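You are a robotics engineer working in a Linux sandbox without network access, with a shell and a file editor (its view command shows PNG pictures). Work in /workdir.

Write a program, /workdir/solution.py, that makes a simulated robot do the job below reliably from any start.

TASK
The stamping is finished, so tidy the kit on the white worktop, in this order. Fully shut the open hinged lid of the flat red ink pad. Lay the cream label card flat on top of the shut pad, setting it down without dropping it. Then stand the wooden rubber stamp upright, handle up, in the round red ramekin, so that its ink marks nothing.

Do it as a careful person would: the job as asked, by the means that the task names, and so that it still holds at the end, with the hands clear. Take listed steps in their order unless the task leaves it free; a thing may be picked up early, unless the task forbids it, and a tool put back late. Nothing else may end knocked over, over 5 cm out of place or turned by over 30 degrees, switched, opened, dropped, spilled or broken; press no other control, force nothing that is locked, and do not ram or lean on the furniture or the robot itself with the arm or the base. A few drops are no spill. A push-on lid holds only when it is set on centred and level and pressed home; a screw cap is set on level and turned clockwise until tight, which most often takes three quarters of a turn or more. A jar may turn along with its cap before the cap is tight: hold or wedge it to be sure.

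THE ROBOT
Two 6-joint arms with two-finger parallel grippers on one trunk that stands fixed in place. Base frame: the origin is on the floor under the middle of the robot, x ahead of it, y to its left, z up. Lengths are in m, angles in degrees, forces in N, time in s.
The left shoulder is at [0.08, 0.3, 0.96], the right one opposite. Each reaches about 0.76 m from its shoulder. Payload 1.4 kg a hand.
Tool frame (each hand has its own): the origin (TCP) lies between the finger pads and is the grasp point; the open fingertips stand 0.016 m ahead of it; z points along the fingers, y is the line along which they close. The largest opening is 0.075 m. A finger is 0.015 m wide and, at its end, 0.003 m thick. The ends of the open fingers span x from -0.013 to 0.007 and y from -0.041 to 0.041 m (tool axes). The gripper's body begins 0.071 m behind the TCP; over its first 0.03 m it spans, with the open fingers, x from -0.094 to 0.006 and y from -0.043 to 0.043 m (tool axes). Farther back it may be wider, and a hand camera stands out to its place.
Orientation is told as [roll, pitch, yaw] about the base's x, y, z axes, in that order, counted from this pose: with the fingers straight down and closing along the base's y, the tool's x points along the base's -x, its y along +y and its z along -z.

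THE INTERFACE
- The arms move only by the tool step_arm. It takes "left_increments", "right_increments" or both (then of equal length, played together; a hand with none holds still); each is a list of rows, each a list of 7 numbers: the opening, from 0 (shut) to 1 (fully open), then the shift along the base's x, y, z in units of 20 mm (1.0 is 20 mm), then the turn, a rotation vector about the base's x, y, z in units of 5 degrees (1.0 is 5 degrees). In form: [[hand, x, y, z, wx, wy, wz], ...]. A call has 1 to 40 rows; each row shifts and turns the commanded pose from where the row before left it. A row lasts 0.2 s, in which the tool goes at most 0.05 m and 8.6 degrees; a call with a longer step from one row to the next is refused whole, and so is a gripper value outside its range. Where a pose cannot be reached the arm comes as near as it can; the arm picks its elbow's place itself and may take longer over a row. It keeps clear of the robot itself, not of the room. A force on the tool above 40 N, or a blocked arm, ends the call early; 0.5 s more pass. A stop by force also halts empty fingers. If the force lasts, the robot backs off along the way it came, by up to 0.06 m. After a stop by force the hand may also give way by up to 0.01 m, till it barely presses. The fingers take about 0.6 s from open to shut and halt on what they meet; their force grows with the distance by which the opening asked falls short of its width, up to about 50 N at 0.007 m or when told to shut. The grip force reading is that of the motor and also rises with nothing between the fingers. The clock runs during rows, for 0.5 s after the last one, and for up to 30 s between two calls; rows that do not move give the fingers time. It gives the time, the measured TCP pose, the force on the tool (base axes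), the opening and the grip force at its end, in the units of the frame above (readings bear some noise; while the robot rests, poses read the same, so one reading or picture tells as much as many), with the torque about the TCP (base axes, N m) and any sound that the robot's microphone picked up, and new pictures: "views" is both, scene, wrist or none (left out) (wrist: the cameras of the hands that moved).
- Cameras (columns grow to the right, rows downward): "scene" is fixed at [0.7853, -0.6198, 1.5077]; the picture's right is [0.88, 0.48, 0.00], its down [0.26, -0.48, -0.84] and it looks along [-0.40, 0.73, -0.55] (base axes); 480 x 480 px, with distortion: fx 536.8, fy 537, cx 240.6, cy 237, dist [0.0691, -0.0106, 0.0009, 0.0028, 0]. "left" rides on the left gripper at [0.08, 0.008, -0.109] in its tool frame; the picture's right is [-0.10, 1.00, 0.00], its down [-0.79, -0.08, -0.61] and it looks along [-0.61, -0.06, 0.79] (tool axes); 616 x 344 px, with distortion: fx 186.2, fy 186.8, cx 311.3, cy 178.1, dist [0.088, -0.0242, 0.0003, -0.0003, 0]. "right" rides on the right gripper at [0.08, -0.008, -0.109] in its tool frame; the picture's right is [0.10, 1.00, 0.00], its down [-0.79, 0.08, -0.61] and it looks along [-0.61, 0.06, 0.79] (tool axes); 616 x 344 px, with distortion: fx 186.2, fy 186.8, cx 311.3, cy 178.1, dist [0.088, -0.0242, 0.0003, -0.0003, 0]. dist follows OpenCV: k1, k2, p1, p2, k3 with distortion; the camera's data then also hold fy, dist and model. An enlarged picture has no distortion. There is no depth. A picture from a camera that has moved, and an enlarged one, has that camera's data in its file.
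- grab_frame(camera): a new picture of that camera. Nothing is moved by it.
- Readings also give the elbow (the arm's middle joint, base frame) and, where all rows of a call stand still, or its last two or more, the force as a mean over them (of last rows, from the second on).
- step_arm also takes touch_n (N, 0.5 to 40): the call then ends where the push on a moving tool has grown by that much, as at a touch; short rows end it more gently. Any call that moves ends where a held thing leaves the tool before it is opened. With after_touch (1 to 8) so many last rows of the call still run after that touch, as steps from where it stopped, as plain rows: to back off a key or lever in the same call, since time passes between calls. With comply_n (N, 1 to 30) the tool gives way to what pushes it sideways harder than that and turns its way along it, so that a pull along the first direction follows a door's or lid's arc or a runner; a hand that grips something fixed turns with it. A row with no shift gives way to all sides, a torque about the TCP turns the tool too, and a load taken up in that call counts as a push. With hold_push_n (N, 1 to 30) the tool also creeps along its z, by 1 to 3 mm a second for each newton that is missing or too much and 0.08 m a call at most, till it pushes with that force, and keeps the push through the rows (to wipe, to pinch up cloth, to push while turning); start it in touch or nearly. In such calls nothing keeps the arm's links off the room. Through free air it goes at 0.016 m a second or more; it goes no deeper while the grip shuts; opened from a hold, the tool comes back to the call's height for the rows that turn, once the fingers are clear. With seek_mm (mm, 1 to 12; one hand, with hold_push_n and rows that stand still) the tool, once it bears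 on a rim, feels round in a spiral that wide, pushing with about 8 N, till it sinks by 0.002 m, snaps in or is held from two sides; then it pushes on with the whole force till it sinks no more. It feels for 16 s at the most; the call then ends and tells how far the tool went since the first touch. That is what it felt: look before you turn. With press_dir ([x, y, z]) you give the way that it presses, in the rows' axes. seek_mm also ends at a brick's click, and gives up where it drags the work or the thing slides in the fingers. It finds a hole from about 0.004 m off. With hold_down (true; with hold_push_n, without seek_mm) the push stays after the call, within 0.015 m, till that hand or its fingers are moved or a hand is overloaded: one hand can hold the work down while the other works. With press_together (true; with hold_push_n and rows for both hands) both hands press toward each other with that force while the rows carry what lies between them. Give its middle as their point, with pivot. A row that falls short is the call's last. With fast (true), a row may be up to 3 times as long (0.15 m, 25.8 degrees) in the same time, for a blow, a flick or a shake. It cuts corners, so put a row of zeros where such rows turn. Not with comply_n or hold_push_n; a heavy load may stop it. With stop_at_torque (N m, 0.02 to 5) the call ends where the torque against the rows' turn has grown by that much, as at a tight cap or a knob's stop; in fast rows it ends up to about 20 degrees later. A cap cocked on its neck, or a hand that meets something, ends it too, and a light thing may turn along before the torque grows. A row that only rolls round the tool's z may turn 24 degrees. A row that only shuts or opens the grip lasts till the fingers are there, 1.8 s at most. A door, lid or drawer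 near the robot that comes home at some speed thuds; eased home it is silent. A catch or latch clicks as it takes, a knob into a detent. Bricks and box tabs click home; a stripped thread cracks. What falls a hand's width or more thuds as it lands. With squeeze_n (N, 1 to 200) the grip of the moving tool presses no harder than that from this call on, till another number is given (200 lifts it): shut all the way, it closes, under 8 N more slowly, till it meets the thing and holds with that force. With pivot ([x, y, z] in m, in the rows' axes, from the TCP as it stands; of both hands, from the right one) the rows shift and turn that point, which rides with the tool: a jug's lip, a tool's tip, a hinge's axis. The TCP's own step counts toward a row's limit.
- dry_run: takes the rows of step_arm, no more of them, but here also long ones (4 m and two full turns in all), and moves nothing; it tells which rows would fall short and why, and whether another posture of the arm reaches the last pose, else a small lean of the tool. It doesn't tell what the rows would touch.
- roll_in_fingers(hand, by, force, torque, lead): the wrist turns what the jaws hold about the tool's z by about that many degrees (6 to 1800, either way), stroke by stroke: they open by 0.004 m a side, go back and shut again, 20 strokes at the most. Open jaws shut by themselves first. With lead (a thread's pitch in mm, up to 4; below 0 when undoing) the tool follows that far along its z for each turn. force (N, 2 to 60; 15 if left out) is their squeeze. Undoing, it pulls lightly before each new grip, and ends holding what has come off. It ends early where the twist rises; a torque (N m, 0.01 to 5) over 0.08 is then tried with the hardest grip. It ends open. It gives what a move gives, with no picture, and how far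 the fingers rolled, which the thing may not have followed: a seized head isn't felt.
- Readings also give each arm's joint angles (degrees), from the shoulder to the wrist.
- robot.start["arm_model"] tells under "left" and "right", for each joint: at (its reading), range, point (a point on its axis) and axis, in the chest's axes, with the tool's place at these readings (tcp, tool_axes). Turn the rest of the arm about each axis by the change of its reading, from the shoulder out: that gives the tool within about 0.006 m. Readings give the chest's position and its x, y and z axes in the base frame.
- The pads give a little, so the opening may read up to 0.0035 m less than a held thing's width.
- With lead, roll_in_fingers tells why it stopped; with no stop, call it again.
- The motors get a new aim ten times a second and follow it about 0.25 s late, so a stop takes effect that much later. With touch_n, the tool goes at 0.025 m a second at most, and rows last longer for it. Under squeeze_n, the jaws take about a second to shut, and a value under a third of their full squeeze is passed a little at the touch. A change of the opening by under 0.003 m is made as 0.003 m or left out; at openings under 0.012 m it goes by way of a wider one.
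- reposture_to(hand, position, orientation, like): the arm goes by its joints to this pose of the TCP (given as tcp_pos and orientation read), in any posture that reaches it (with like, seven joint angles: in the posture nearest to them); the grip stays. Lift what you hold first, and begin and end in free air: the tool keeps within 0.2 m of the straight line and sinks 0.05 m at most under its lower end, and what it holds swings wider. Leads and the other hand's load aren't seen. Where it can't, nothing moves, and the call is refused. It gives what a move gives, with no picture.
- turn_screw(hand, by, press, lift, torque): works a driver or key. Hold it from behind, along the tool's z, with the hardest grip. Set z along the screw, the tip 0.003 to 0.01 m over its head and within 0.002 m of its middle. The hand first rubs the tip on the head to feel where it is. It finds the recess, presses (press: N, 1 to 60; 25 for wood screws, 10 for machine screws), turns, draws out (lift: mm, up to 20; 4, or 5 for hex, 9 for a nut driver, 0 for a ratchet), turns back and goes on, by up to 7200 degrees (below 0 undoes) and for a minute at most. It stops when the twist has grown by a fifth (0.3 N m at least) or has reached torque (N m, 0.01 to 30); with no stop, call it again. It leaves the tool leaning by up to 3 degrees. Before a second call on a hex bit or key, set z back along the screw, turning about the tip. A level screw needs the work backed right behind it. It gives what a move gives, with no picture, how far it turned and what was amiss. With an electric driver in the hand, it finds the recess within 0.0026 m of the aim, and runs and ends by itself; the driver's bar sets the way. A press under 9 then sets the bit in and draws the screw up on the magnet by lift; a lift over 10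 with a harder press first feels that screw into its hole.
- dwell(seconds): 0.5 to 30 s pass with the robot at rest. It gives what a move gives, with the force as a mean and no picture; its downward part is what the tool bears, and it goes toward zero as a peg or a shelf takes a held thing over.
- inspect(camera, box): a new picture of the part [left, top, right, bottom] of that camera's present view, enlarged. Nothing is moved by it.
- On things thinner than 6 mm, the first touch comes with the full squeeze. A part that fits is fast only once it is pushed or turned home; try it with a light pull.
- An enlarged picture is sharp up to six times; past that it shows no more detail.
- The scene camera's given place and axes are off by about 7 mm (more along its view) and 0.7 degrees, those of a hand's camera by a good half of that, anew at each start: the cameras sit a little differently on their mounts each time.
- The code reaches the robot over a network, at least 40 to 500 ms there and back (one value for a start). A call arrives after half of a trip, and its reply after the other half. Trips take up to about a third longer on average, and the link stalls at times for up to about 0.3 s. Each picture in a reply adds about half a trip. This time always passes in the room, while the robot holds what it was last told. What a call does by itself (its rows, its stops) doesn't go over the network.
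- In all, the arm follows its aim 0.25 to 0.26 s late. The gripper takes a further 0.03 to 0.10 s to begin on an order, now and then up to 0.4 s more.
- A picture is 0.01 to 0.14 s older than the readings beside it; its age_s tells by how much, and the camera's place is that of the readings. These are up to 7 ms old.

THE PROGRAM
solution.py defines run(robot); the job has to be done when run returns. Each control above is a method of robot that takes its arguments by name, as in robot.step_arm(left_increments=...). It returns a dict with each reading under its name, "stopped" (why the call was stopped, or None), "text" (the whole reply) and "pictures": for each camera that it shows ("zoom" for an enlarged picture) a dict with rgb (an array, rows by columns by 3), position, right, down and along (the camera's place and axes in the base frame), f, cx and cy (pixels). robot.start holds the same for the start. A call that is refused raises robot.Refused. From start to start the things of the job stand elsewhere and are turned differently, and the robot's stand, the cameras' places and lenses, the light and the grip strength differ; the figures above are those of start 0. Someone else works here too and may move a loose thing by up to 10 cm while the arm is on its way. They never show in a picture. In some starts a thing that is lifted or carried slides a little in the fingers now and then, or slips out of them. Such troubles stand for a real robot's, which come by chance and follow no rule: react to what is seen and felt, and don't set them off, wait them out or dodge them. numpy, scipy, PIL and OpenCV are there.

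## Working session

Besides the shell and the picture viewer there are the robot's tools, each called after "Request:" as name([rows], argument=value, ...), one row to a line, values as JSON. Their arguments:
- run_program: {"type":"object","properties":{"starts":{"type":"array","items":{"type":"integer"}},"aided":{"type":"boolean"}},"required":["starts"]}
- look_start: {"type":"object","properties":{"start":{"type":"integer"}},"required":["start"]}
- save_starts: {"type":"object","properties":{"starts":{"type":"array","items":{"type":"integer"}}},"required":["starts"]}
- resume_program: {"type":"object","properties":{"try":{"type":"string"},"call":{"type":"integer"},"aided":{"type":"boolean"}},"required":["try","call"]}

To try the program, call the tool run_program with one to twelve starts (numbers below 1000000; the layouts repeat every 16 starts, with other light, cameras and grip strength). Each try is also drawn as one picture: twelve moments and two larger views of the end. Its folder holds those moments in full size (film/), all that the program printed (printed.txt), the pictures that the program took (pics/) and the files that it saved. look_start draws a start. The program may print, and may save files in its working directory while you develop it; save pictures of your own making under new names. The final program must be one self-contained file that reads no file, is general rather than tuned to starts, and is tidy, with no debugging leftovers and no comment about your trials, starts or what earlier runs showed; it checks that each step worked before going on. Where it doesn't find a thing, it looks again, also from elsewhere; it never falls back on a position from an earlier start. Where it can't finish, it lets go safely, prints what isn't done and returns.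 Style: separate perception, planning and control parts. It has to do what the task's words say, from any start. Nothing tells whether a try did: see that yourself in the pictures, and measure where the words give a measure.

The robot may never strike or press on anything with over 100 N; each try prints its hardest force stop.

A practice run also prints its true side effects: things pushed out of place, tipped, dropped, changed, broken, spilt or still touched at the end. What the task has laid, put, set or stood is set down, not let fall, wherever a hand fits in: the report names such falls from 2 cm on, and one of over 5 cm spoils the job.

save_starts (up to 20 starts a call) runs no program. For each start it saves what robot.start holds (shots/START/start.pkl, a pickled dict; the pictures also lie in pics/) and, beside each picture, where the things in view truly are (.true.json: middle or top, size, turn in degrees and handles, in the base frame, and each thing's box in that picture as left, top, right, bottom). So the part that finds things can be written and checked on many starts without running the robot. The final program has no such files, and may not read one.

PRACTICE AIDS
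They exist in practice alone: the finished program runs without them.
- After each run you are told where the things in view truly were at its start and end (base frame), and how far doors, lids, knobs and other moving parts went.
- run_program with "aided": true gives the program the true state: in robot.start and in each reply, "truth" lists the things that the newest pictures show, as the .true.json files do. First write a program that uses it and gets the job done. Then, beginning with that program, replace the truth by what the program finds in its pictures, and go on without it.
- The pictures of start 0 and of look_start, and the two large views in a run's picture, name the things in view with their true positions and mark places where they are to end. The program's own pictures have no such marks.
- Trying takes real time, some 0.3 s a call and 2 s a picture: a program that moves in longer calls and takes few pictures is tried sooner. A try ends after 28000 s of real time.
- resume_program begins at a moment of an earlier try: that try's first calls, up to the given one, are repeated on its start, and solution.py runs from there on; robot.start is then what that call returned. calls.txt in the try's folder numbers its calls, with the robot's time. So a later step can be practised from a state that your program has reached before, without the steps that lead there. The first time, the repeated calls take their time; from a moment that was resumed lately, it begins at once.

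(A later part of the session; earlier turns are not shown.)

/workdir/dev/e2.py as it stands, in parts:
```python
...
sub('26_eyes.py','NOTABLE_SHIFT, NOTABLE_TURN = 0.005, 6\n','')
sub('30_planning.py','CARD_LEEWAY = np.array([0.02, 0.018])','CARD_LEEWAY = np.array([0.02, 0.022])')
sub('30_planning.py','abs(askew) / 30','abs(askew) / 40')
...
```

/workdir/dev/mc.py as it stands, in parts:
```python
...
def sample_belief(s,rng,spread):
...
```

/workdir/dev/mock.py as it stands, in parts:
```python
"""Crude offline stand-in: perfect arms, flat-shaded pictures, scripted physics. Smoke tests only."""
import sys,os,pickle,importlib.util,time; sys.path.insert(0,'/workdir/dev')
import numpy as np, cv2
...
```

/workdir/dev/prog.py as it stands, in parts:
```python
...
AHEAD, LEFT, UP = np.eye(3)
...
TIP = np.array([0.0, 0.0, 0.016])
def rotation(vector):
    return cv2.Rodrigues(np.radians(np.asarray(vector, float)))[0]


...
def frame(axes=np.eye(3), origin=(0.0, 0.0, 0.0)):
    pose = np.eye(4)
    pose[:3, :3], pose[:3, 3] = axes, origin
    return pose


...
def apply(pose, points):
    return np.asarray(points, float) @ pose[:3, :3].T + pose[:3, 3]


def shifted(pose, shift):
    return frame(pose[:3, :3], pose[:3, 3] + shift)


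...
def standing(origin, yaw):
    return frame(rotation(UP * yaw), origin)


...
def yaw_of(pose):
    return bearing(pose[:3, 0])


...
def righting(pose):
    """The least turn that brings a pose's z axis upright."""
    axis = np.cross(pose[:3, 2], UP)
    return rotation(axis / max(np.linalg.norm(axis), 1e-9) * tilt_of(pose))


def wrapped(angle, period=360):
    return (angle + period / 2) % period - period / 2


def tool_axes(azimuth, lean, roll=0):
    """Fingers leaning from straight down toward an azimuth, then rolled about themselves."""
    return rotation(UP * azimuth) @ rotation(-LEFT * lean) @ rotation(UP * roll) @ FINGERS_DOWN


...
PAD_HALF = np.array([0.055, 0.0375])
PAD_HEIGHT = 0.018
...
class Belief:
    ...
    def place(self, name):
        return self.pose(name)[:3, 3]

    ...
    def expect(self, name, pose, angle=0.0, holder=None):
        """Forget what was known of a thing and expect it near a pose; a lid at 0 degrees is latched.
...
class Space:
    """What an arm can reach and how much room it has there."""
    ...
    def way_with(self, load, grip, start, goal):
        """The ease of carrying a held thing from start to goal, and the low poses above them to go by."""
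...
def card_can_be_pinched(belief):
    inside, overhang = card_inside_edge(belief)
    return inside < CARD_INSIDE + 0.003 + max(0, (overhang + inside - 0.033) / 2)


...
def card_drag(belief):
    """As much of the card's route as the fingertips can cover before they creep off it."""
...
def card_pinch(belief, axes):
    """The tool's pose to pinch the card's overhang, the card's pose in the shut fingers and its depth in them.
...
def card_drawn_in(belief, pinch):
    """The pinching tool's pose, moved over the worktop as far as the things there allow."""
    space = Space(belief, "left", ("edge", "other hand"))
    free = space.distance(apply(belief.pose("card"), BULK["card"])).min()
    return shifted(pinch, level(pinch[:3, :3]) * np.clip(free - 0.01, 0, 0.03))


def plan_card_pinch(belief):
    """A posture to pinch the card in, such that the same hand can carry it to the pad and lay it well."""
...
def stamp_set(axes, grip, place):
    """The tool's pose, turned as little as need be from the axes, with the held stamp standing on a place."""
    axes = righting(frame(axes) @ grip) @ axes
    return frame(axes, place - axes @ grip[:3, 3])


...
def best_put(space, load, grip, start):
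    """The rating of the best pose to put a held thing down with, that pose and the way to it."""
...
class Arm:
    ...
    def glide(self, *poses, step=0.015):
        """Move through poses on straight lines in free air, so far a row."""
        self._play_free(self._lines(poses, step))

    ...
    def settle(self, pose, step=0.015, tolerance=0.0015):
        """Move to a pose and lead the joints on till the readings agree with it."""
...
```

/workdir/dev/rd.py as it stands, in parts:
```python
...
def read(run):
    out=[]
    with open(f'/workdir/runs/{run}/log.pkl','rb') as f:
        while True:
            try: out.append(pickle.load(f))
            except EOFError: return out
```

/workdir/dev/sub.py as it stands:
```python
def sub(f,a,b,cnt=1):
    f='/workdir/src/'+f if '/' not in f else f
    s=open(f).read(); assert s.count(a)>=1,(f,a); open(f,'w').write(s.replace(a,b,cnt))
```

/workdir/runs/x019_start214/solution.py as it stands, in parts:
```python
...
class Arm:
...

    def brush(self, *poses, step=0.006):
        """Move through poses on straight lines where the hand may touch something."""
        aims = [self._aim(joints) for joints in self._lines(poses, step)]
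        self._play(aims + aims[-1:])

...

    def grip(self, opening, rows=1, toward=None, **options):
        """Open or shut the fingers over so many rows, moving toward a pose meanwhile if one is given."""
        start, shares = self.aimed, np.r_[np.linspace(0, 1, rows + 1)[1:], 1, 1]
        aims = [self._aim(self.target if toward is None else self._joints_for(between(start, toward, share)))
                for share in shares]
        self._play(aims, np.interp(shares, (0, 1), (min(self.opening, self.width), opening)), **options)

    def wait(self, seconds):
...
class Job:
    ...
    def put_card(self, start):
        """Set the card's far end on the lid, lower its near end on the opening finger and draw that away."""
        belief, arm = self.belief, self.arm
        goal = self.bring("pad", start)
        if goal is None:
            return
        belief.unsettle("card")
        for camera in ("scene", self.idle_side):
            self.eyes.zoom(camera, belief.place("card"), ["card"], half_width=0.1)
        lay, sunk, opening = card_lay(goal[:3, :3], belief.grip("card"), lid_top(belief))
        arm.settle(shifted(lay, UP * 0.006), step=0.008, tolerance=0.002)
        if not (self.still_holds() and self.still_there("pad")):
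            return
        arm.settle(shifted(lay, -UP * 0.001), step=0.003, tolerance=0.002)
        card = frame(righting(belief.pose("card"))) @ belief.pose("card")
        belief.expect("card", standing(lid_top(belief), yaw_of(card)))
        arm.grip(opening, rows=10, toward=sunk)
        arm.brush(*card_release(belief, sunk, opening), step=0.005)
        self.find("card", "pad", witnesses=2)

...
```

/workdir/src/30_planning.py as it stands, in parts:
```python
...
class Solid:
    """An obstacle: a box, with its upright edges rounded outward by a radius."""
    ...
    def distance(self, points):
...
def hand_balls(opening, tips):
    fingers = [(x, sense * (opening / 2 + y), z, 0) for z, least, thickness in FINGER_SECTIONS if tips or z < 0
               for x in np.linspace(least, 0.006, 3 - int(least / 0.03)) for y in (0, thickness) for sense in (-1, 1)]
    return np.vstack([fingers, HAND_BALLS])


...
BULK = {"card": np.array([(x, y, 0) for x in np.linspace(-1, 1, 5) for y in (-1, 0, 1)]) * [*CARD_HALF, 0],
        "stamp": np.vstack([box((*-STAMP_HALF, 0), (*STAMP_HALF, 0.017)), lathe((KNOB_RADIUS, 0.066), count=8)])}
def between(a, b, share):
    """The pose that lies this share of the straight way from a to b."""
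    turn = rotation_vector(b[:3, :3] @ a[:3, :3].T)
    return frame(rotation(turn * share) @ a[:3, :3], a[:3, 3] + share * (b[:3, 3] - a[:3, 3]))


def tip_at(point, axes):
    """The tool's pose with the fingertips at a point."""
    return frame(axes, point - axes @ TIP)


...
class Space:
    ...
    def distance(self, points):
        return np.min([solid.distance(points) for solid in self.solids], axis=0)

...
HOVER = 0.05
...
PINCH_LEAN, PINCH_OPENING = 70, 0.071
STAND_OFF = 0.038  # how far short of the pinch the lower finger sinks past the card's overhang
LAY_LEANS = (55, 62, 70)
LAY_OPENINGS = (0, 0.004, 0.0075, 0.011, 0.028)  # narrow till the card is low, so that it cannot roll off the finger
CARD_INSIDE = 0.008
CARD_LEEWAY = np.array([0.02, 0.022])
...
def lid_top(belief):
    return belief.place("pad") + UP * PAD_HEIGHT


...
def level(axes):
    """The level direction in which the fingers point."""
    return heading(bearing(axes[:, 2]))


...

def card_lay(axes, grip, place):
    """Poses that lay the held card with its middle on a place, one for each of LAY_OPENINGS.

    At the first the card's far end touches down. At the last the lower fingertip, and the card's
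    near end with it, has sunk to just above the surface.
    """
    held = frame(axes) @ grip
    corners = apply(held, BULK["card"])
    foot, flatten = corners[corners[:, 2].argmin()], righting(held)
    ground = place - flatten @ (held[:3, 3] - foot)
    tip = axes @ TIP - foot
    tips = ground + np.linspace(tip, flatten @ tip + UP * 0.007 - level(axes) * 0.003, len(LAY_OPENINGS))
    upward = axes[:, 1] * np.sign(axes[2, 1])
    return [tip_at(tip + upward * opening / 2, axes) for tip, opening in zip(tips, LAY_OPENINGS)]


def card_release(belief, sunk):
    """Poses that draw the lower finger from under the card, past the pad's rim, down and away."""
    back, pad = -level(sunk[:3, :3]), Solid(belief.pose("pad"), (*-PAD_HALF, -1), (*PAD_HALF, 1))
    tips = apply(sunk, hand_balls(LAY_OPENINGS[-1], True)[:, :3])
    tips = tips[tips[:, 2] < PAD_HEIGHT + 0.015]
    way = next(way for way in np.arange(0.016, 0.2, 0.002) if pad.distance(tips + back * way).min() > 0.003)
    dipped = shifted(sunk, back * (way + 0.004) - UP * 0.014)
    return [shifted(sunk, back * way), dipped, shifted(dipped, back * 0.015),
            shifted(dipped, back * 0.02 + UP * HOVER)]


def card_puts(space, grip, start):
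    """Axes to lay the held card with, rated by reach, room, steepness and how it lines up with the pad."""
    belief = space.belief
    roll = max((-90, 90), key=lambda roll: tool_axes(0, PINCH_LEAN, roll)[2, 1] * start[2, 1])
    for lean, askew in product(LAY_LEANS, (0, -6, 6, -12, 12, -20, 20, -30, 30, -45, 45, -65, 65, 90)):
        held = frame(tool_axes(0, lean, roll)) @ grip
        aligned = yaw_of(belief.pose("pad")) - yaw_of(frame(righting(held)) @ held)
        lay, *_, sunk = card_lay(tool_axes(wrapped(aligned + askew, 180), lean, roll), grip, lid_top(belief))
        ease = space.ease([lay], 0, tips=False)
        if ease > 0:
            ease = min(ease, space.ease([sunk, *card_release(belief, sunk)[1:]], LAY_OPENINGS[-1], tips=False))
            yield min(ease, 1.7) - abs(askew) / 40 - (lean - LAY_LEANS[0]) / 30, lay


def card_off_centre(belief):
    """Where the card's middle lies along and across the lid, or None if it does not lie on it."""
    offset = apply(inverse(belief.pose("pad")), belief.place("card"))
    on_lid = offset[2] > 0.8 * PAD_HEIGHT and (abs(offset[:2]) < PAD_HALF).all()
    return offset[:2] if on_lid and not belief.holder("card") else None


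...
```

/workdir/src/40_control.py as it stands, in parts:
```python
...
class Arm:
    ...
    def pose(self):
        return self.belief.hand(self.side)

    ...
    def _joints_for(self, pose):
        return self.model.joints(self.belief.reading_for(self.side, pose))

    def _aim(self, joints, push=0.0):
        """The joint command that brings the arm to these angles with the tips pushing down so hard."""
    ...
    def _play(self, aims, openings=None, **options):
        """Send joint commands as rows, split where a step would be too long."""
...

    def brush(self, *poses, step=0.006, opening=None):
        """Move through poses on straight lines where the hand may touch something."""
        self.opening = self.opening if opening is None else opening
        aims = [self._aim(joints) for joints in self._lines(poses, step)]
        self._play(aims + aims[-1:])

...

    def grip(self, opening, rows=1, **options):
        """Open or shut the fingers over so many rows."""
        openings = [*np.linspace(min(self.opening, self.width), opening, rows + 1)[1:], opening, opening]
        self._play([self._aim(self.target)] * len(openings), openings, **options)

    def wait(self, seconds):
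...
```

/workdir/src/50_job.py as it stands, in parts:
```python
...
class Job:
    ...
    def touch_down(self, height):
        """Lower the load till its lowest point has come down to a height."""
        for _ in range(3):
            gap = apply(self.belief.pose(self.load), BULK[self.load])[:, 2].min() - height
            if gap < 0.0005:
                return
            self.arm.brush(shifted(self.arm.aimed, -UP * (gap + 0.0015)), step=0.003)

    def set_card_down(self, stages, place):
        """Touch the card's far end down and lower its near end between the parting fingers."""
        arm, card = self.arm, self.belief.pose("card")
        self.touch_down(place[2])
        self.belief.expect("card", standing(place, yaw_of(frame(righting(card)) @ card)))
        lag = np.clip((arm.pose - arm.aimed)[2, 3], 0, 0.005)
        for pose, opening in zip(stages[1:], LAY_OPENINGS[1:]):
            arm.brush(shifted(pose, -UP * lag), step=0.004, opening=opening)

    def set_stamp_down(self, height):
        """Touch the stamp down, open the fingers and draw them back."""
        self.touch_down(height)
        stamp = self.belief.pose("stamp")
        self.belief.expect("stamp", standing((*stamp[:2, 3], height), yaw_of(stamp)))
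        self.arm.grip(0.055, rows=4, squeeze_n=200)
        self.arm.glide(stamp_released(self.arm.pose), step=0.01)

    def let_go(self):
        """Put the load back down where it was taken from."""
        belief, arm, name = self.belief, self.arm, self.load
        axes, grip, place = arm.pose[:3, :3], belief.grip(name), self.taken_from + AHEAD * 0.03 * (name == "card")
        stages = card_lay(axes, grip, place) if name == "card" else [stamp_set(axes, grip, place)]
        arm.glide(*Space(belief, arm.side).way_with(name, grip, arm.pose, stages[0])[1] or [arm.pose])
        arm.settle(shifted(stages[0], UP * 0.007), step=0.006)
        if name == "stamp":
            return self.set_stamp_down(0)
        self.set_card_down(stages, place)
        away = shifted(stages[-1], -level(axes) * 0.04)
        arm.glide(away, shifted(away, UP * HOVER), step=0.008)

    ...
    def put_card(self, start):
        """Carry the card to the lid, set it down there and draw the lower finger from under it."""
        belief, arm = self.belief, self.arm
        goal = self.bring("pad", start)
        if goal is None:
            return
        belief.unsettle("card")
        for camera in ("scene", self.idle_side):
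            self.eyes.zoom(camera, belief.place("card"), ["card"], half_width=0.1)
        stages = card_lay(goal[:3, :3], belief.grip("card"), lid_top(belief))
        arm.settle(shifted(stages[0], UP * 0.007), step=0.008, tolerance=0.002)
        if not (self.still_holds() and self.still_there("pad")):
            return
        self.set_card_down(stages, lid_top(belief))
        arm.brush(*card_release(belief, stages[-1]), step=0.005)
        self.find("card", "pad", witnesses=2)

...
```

```bash
cd /workdir/dev
cat sub.py; cat > /tmp/e1.py <<'E'
import sys; sys.path.insert(0,'/workdir/dev')
from sub import sub
import re
s=open('/workdir/src/30_planning.py').read()
a=s.index('def card_lay('); b=s.index('def card_off_centre(')
s=s[:a]+'''def card_lay(axes, grip, place):
    """Poses that lay the held card with its middle on a place, and the opening at the second.

    At the first the card's far end touches down. At the second the lower fingertip, and the card's
    near end with it, has sunk to just above the surface, while the upper finger has risen.
    """
    held = frame(axes) @ grip
    corners = apply(held, BULK["card"])
    foot, flatten = corners[corners[:, 2].argmin()], righting(held)
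    ground, tip = place - flatten @ (held[:3, 3] - foot), axes @ TIP - foot
    sunk, upward = flatten @ tip + UP * 0.007 - level(axes) * 0.003, axes[:, 1] * np.sign(axes[2, 1])
    opening = np.clip(2 * (tip - sunk) @ upward, 0.024, 0.06)
    return tip_at(ground + tip, axes), tip_at(ground + sunk + upward * opening / 2, axes), opening


def card_release(belief, sunk, opening):
    """Poses that tilt the lower finger about its tip and draw it from under the card, past the pad's rim and away."""
    back, pad = -level(sunk[:3, :3]), Solid(belief.pose("pad"), (*-PAD_HALF, -1), (*PAD_HALF, 1))
    pivot = apply(sunk, TIP - (0, np.sign(sunk[2, 1]) * opening / 2, 0))
    tilt = rotation(np.cross(back, UP) * (np.degrees(np.arccos(-sunk[2, 2])) - SHEDDING_LEAN))
    steep = frame(tilt, pivot - tilt @ pivot) @ sunk
    tips = apply(steep, hand_balls(opening, True)[:, :3])
    tips = tips[tips[:, 2] < PAD_HEIGHT + 0.015]
    way = next(way for way in np.arange(0.016, 0.2, 0.002) if pad.distance(tips + back * way).min() > 0.003)
    dipped = shifted(steep, back * (way + 0.004) - UP * 0.014)
    return [steep, shifted(steep, back * way), dipped, shifted(dipped, back * 0.015),
            shifted(dipped, back * 0.02 + UP * HOVER)]


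def card_puts(space, grip, start):
    """Poses to lay the held card with, rated by reach, room, flatness and how it lines up with the pad."""
    belief = space.belief
    roll = max((-90, 90), key=lambda roll: tool_axes(0, PINCH_LEAN, roll)[2, 1] * start[2, 1])
    for lean, askew in product(LAY_LEANS, (0, -6, 6, -12, 12, -20, 20, -30, 30, -45, 45, -65, 65, 90)):
        held = frame(tool_axes(0, lean, roll)) @ grip
        aligned = yaw_of(belief.pose("pad")) - yaw_of(frame(righting(held)) @ held)
        lay, sunk, opening = card_lay(tool_axes(wrapped(aligned + askew, 180), lean, roll), grip, lid_top(belief))
        ease = space.ease([lay], 0, tips=False)
        if ease > 0:
            ease = min(ease, space.ease([sunk, *card_release(belief, sunk, opening)[2:]], opening, tips=False))
            yield min(ease, 1.7) - abs(askew) / 40 - (LAY_LEANS[0] - lean) / 40, lay


'''+s[b:]
open('/workdir/src/30_planning.py','w').write(s)
sub('30_planning.py','''LAY_LEANS = (55, 62, 70)
LAY_OPENINGS = (0, 0.004, 0.0075, 0.011, 0.028)  # narrow till the card is low, so that it cannot roll off the finger
''','''LAY_LEANS = (73, 67, 61, 55)
SHEDDING_LEAN = 55  # the finger is steep enough for the card to slide off it
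''')
sub('40_control.py','''    def brush(self, *poses, step=0.006, opening=None):
        """Move through poses on straight lines where the hand may touch something."""
        self.opening = self.opening if opening is None else opening
''','''    def brush(self, *poses, step=0.006):
        """Move through poses on straight lines where the hand may touch something."""
''')
sub('40_control.py','''    def grip(self, opening, rows=1, **options):
        """Open or shut the fingers over so many rows."""
        openings = [*np.linspace(min(self.opening, self.width), opening, rows + 1)[1:], opening, opening]
        self._play([self._aim(self.target)] * len(openings), openings, **options)
''','''    def grip(self, opening, rows=1, toward=None, **options):
        """Open or shut the fingers over so many rows, moving toward a pose meanwhile if one is given."""
        start, shares = self.aimed, np.r_[np.linspace(0, 1, rows + 1)[1:], 1, 1]
        aims = [self._aim(self.target if toward is None else self._joints_for(between(start, toward, share)))
                for share in shares]
        self._play(aims, np.interp(shares, (0, 1), (min(self.opening, self.width), opening)), **options)
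''')
E
python /tmp/e1.py; sed -n 1,80p mc.py
```

```text
def sub(f,a,b,cnt=1):
    f='/workdir/src/'+f if '/' not in f else f
    s=open(f).read(); assert s.count(a)>=1,(f,a); open(f,'w').write(s.replace(a,b,cnt))
# planner Monte Carlo: mc.py step count spread(mm) [seed]
import sys
from p1 import *
def sample_belief(s,rng,spread):
    b=truth_belief(s)
    for side in SIDES:
        for k in ('joints','tool'):
            sl=b.slots[side+' '+k]; b.state[sl]=rng.normal(size=len(sl))*np.sqrt(np.diag(b.covariance)[sl])*.8
    e=b.place('edge')[0]+rng.normal()*.003; b.expect('edge',standing((e,0,0),0))
    R={'pad':.066,'card':.05,'stamp':.035,'ramekin':.046}
    for n in THINGS:
        p0=b.pose(n); big=spread and n in('pad','card') and rng.random()<.6
        for _ in range(100):
            d=heading(rng.uniform(0,360))*rng.uniform(.05,.1) if big else np.r_[rng.normal(size=2)*.003,0]
            p=standing(p0[:3,3]+d,yaw_of(p0)+rng.normal()*1.5)
            if not big or (e+.06<p[0,3]<min(e+.28,.665) and p[1,3]>-.05 and all(np.linalg.norm(p[:3,3]-b.place(m))>R[n]+R[m] for m in THINGS if m!=n)): break
        else: p=p0
        b.expect(n,p,92.2 if n=='pad' else 0)
    return b
def stage(b,what):
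    if what=='lid':
        p=plan_lid_sweep(b); ps=lid_sweep(b,p.axes); t=apply(inverse(b.pose('pad')@lid_frame(b.angle('pad'))),apply(ps[2],TIP))
        return f"{desc(p.side,p.axes)} along{t[0]*1000:.0f} gap{(t[2]-LID_THICKNESS)*1000:.0f} ease{Space(b,p.side).ease(ps[:3],0):.1f}"
    b.expect('pad',b.pose('pad'),0)
    if what=='press': p=plan_lid_press(b); return desc(p.side,p.axes)
    if what=='card':
        o=''
        for k in range(8):
            if card_can_be_pinched(b): break
            p=plan_card_drag(b); b.expect('card',shifted(b.pose('card'),card_drag(b)[-1])); o+=p.side[0]
        p=plan_card_pinch(b); return o+' '+desc(p.side,p.axes)
    if what=='stamp': p=plan_stamp_grasp(b); return desc(p.side,p.axes)
if __name__=='__main__':
    what,count,spread=sys.argv[1],int(sys.argv[2]),int(sys.argv[3]); rng=np.random.default_rng(int(sys.argv[4]) if len(sys.argv)>4 and sys.argv[4].isdigit() else 0); bad=0; t0=time.time()
    for i in range(count):
        b=sample_belief(i%48,rng,spread); d=est_=' '.join(f"{n[:2]}({b.place(n)[0]*1000:.0f},{b.place(n)[1]*1000:.0f},y{yaw_of(b.pose(n)):.0f})" for n in THINGS)+f" e{b.place('edge')[0]*1000:.0f}"
        try:
            r=stage(b,what)
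            if '-v' in sys.argv: print(i,i%16,d.split()[0],r)
        except Failed as e: bad+=1; print(i,i%16,d,'FAIL',str(e)[-22:])
    print(what,'failed',bad,'of',count,f'{(time.time()-t0)/count:.1f}s each')
```

```bash
cd /workdir/dev; export OMP_NUM_THREADS=1 OPENBLAS_NUM_THREADS=1; cat > /tmp/e2.py <<'E'
import sys; sys.path.insert(0,'/workdir/dev')
from sub import sub
sub('50_job.py','''    def set_card_down(self, stages, place):
        """Touch the card's far end down and lower its near end between the parting fingers."""
        arm, card = self.arm, self.belief.pose("card")
        self.touch_down(place[2])
        self.belief.expect("card", standing(place, yaw_of(frame(righting(card)) @ card)))
        lag = np.clip((arm.pose - arm.aimed)[2, 3], 0, 0.005)
        for pose, opening in zip(stages[1:], LAY_OPENINGS[1:]):
            arm.brush(shifted(pose, -UP * lag), step=0.004, opening=opening)
''','''    def set_card_down(self, place, sunk, opening):
        """Touch the card's far end down and lower its near end on the opening finger."""
        card = self.belief.pose("card")
        self.touch_down(place[2])
        self.belief.expect("card", standing(place, yaw_of(frame(righting(card)) @ card)))
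        self.arm.grip(opening, rows=10, toward=sunk)
''')
sub('50_job.py','''        stages = card_lay(axes, grip, place) if name == "card" else [stamp_set(axes, grip, place)]
        arm.glide(*Space(belief, arm.side).way_with(name, grip, arm.pose, stages[0])[1] or [arm.pose])
        arm.settle(shifted(stages[0], UP * 0.007), step=0.006)
        if name == "stamp":
            return self.set_stamp_down(0)
        self.set_card_down(stages, place)
        away = shifted(stages[-1], -level(axes) * 0.04)
''','''        down, *release = card_lay(axes, grip, place) if name == "card" else [stamp_set(axes, grip, place)]
        arm.glide(*Space(belief, arm.side).way_with(name, grip, arm.pose, down)[1] or [arm.pose])
        arm.settle(shifted(down, UP * 0.007), step=0.006)
        if name == "stamp":
            return self.set_stamp_down(0)
        self.set_card_down(place, *release)
        away = shifted(arm.aimed, -level(axes) * 0.04)
''')
sub('50_job.py','''        stages = card_lay(goal[:3, :3], belief.grip("card"), lid_top(belief))
        arm.settle(shifted(stages[0], UP * 0.007), step=0.008, tolerance=0.002)
''','''        lay, sunk, opening = card_lay(goal[:3, :3], belief.grip("card"), lid_top(belief))
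        arm.settle(shifted(lay, UP * 0.007), step=0.008, tolerance=0.002)
''')
sub('50_job.py','''        self.set_card_down(stages, lid_top(belief))
        arm.brush(*card_release(belief, stages[-1]), step=0.005)
''','''        self.set_card_down(lid_top(belief), sunk, opening)
        arm.brush(*card_release(belief, sunk, opening), step=0.005)
''')
E
python /tmp/e2.py; cat build.sh; ./build.sh dev/hook.py; cat p1.py | head -40
cat > mclay.py <<'E'
# which lean / askew does the planner lay the card with
from mc import *
rng=np.random.default_rng(1); out=[]
for i in range(int(sys.argv[1])):
    b=sample_belief(i%48,rng,int(sys.argv[2])); b.expect('pad',b.pose('pad'),0)
    try:
        for k in range(8):
            if card_can_be_pinched(b): break
            b.expect('card',shifted(b.pose('card'),card_drag(b)[-1]))
        t0=time.time(); p=plan_card_pinch(b); t0=time.time()-t0; pinch,grip,depth=card_pinch(b,p.axes); r,lay,way=best_put(Space(b,p.side),'card',grip,card_drawn_in(b,pinch))
        c=lay@grip; out.append(f"{i%16}:{p.side[0]} L{np.degrees(np.arccos(-lay[2,2])):.0f} a{wrapped(yaw_of(frame(righting(c))@c)-yaw_of(b.pose('pad')),180):.0f} h{(c[2,3]-PAD_HEIGHT)*1000:.0f} r{r:.1f} {t0:.0f}s")
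    except Failed as e: out.append(f'{i%16}:FAIL')
for i in range(0,len(out),4): print(' | '.join(out[i:i+4]))
E
(python mclay.py 16 0 > /tmp/a.txt &  python mclay.py 16 1 > /tmp/b.txt; wait); cat /tmp/a.txt; echo; cat /tmp/b.txt
```

```text
#!/bin/bash
# build.sh [extra files...]  -> solution.py
cd /workdir; cat src/*.py "$@" > solution.py; cat src/*.py > dev/prog.py; python3 -c "import ast;ast.parse(open('/workdir/solution.py').read())"
from vis import *
def truth_belief(s):
    st=pickle.load(open(f'/workdir/shots/{s}/start.pkl','rb')); b=Belief(st); T=layout(s)
    for n,m in NAMES.items(): b.expect(n,standing((*T[m]['centre'][:2],0),T[m]['yaw']),92.2 if n=='pad' else 0)
    b.expect('edge',standing((T['top drawer']['handles'][0][0],0,0),0))
    c=np.array(T['dish cloth']['corners']); b.pink_votes[(SEARCH_AREA[:,1]<c[:,1].max()-0.018)&(SEARCH_AREA[:,0]>c[:,0].min())&(SEARCH_AREA[:,0]<c[:,0].max())]=5
    for side in SIDES: b.readings[side]=b.reading_for(side,WATCH_POSES[side])
    return b
def desc(side,axes):
    e=Rotation.from_matrix(axes@FINGERS_DOWN).as_euler('ZYZ',degrees=True); return f"{side[0]} az{wrapped(e[0]+180):.0f} l{e[1]:.0f} r{wrapped(e[2]+180):.0f}"
if __name__=='__main__':
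  b=truth_belief(0)
  for side,p in [*WATCH_POSES.items(),*LOOKOUTS]:
    sp=Space(b,side); q=sp.joints(p); print(side,q.round(0),round(sp.arm.margin(q)),'cam',(p@b.mounts[side])[:3,3].round(2),(p@b.mounts[side])[:3,2].round(2))
  for s in range(16):
    b=truth_belief(s); t=time.time(); o=f'{s:2d}'
    try:
        p=plan_lid_sweep(b); 
        b.expect('pad',b.pose('pad'),0); p=plan_touch(b,[lid_catch(b)],'press')
        r=plan_card_route(b)
        c=b.place('card'); p=plan_touch(b,[c]+[c+x for x in r],'drag'); o+=' '+desc(p.side,p.axes)
        b.expect('card',shifted(b.pose('card'),r[-1]+AHEAD*.002)); p=plan_card_pinch(b)
        pin,grip,depth=card_pinch(b,p.axes); sc,lay,way=best_put(Space(b,p.side),'card',grip,card_drawn_in(b,pin))
        o+=f' | {desc(p.side,p.axes)} > {desc(p.side,lay[:3,:3])} {sc:.1f} h{way[1][2,3]*1000:.0f} d{depth*1000:.0f} o{card_lay(lay[:3,:3],grip,lid_top(b))[2]*1000:.0f} ask{wrapped(yaw_of(lay@grip)-yaw_of(b.pose("pad")),180):.0f}'
        p=plan_stamp_grasp(b); g=stamp_grasp(b,p.axes); sc,lay,way=best_put(Space(b,p.side,('stamp',)),'stamp',inverse(g)@b.pose('stamp'),g); o+=f' | {desc(p.side,p.axes)} > {desc(p.side,lay[:3,:3])} {sc:.1f} h{way[1][2,3]*1000:.0f}'
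    except Failed as e: o+=' FAIL '+str(e)
    print(o,f'{time.time()-t:.1f}s')
0:r L67 a0 h19 r1.6 4s | 1:l L73 a0 h13 r1.7 4s | 2:r L73 a-0 h10 r1.7 5s | 3:l L73 a-0 h10 r1.7 6s
4:r L73 a-30 h14 r0.8 3s | 5:r L73 a-0 h15 r1.5 4s | 6:l L73 a0 h9 r1.6 4s | 7:r L73 a-30 h14 r0.8 4s
8:l L67 a0 h15 r1.4 2s | 9:l L67 a20 h19 r1.0 2s | 10:l L73 a0 h14 r1.5 3s | 11:r L67 a-6 h17 r1.3 3s
12:r L67 a-30 h18 r0.7 3s | 13:r L67 a0 h18 r1.6 3s | 14:l L73 a0 h15 r1.7 4s | 15:l L73 a-0 h10 r1.7 4s

0:r L73 a6 h14 r1.6 2s | 1:l L73 a0 h14 r1.7 2s | 2:r L73 a0 h9 r1.7 5s | 3:l L73 a0 h9 r1.7 6s
4:l L73 a20 h15 r1.2 3s | 5:r L73 a0 h14 r1.5 3s | 6:l L73 a0 h10 r1.7 3s | 7:l L67 a12 h20 r1.2 3s
8:r L73 a0 h11 r1.6 2s | 9:l L67 a45 h19 r0.4 3s | 10:l L73 a0 h14 r1.6 2s | 11:r L67 a-12 h17 r1.2 3s
12:l L73 a30 h14 r0.8 3s | 13:r L67 a0 h18 r1.6 2s | 14:l L67 a0 h20 r1.6 4s | 15:l L73 a0 h13 r1.6 4s
```

```bash
cd /workdir/dev; export OMP_NUM_THREADS=1 OPENBLAS_NUM_THREADS=1; (timeout 500 python mock.py 1 > /tmp/a.txt 2>&1 & timeout 500 python mock.py 4 > /tmp/b.txt 2>&1; wait); tail -3 /tmp/a.txt /tmp/b.txt | cut -c1-300; tail -n 3 /tmp/a.txt | cut -c1-300; tail -n 3 /tmp/b.txt | cut -c1-300
```

```text
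Done: the pad is shut, the card lies on it and the stamp stands in the ramekin.
tip18 press30 drag39 pinch50 put59 grasp71 put81 review102 calls 110 sim 108s real 25s
   card [-1. -1. 18.] stamp [-0. -0.  8.] lid 0
Done: the pad is shut, the card lies on it and the stamp stands in the ramekin.
tip18 press31 drag40 pinch51 put62 grasp74 put85 put100 put107 put122 put129 review148 calls 155 sim 140s real 31s
   card [ 1. -1. 18.] stamp [-0.  0.  8.] lid 0tail: option used in invalid context -- 3
```

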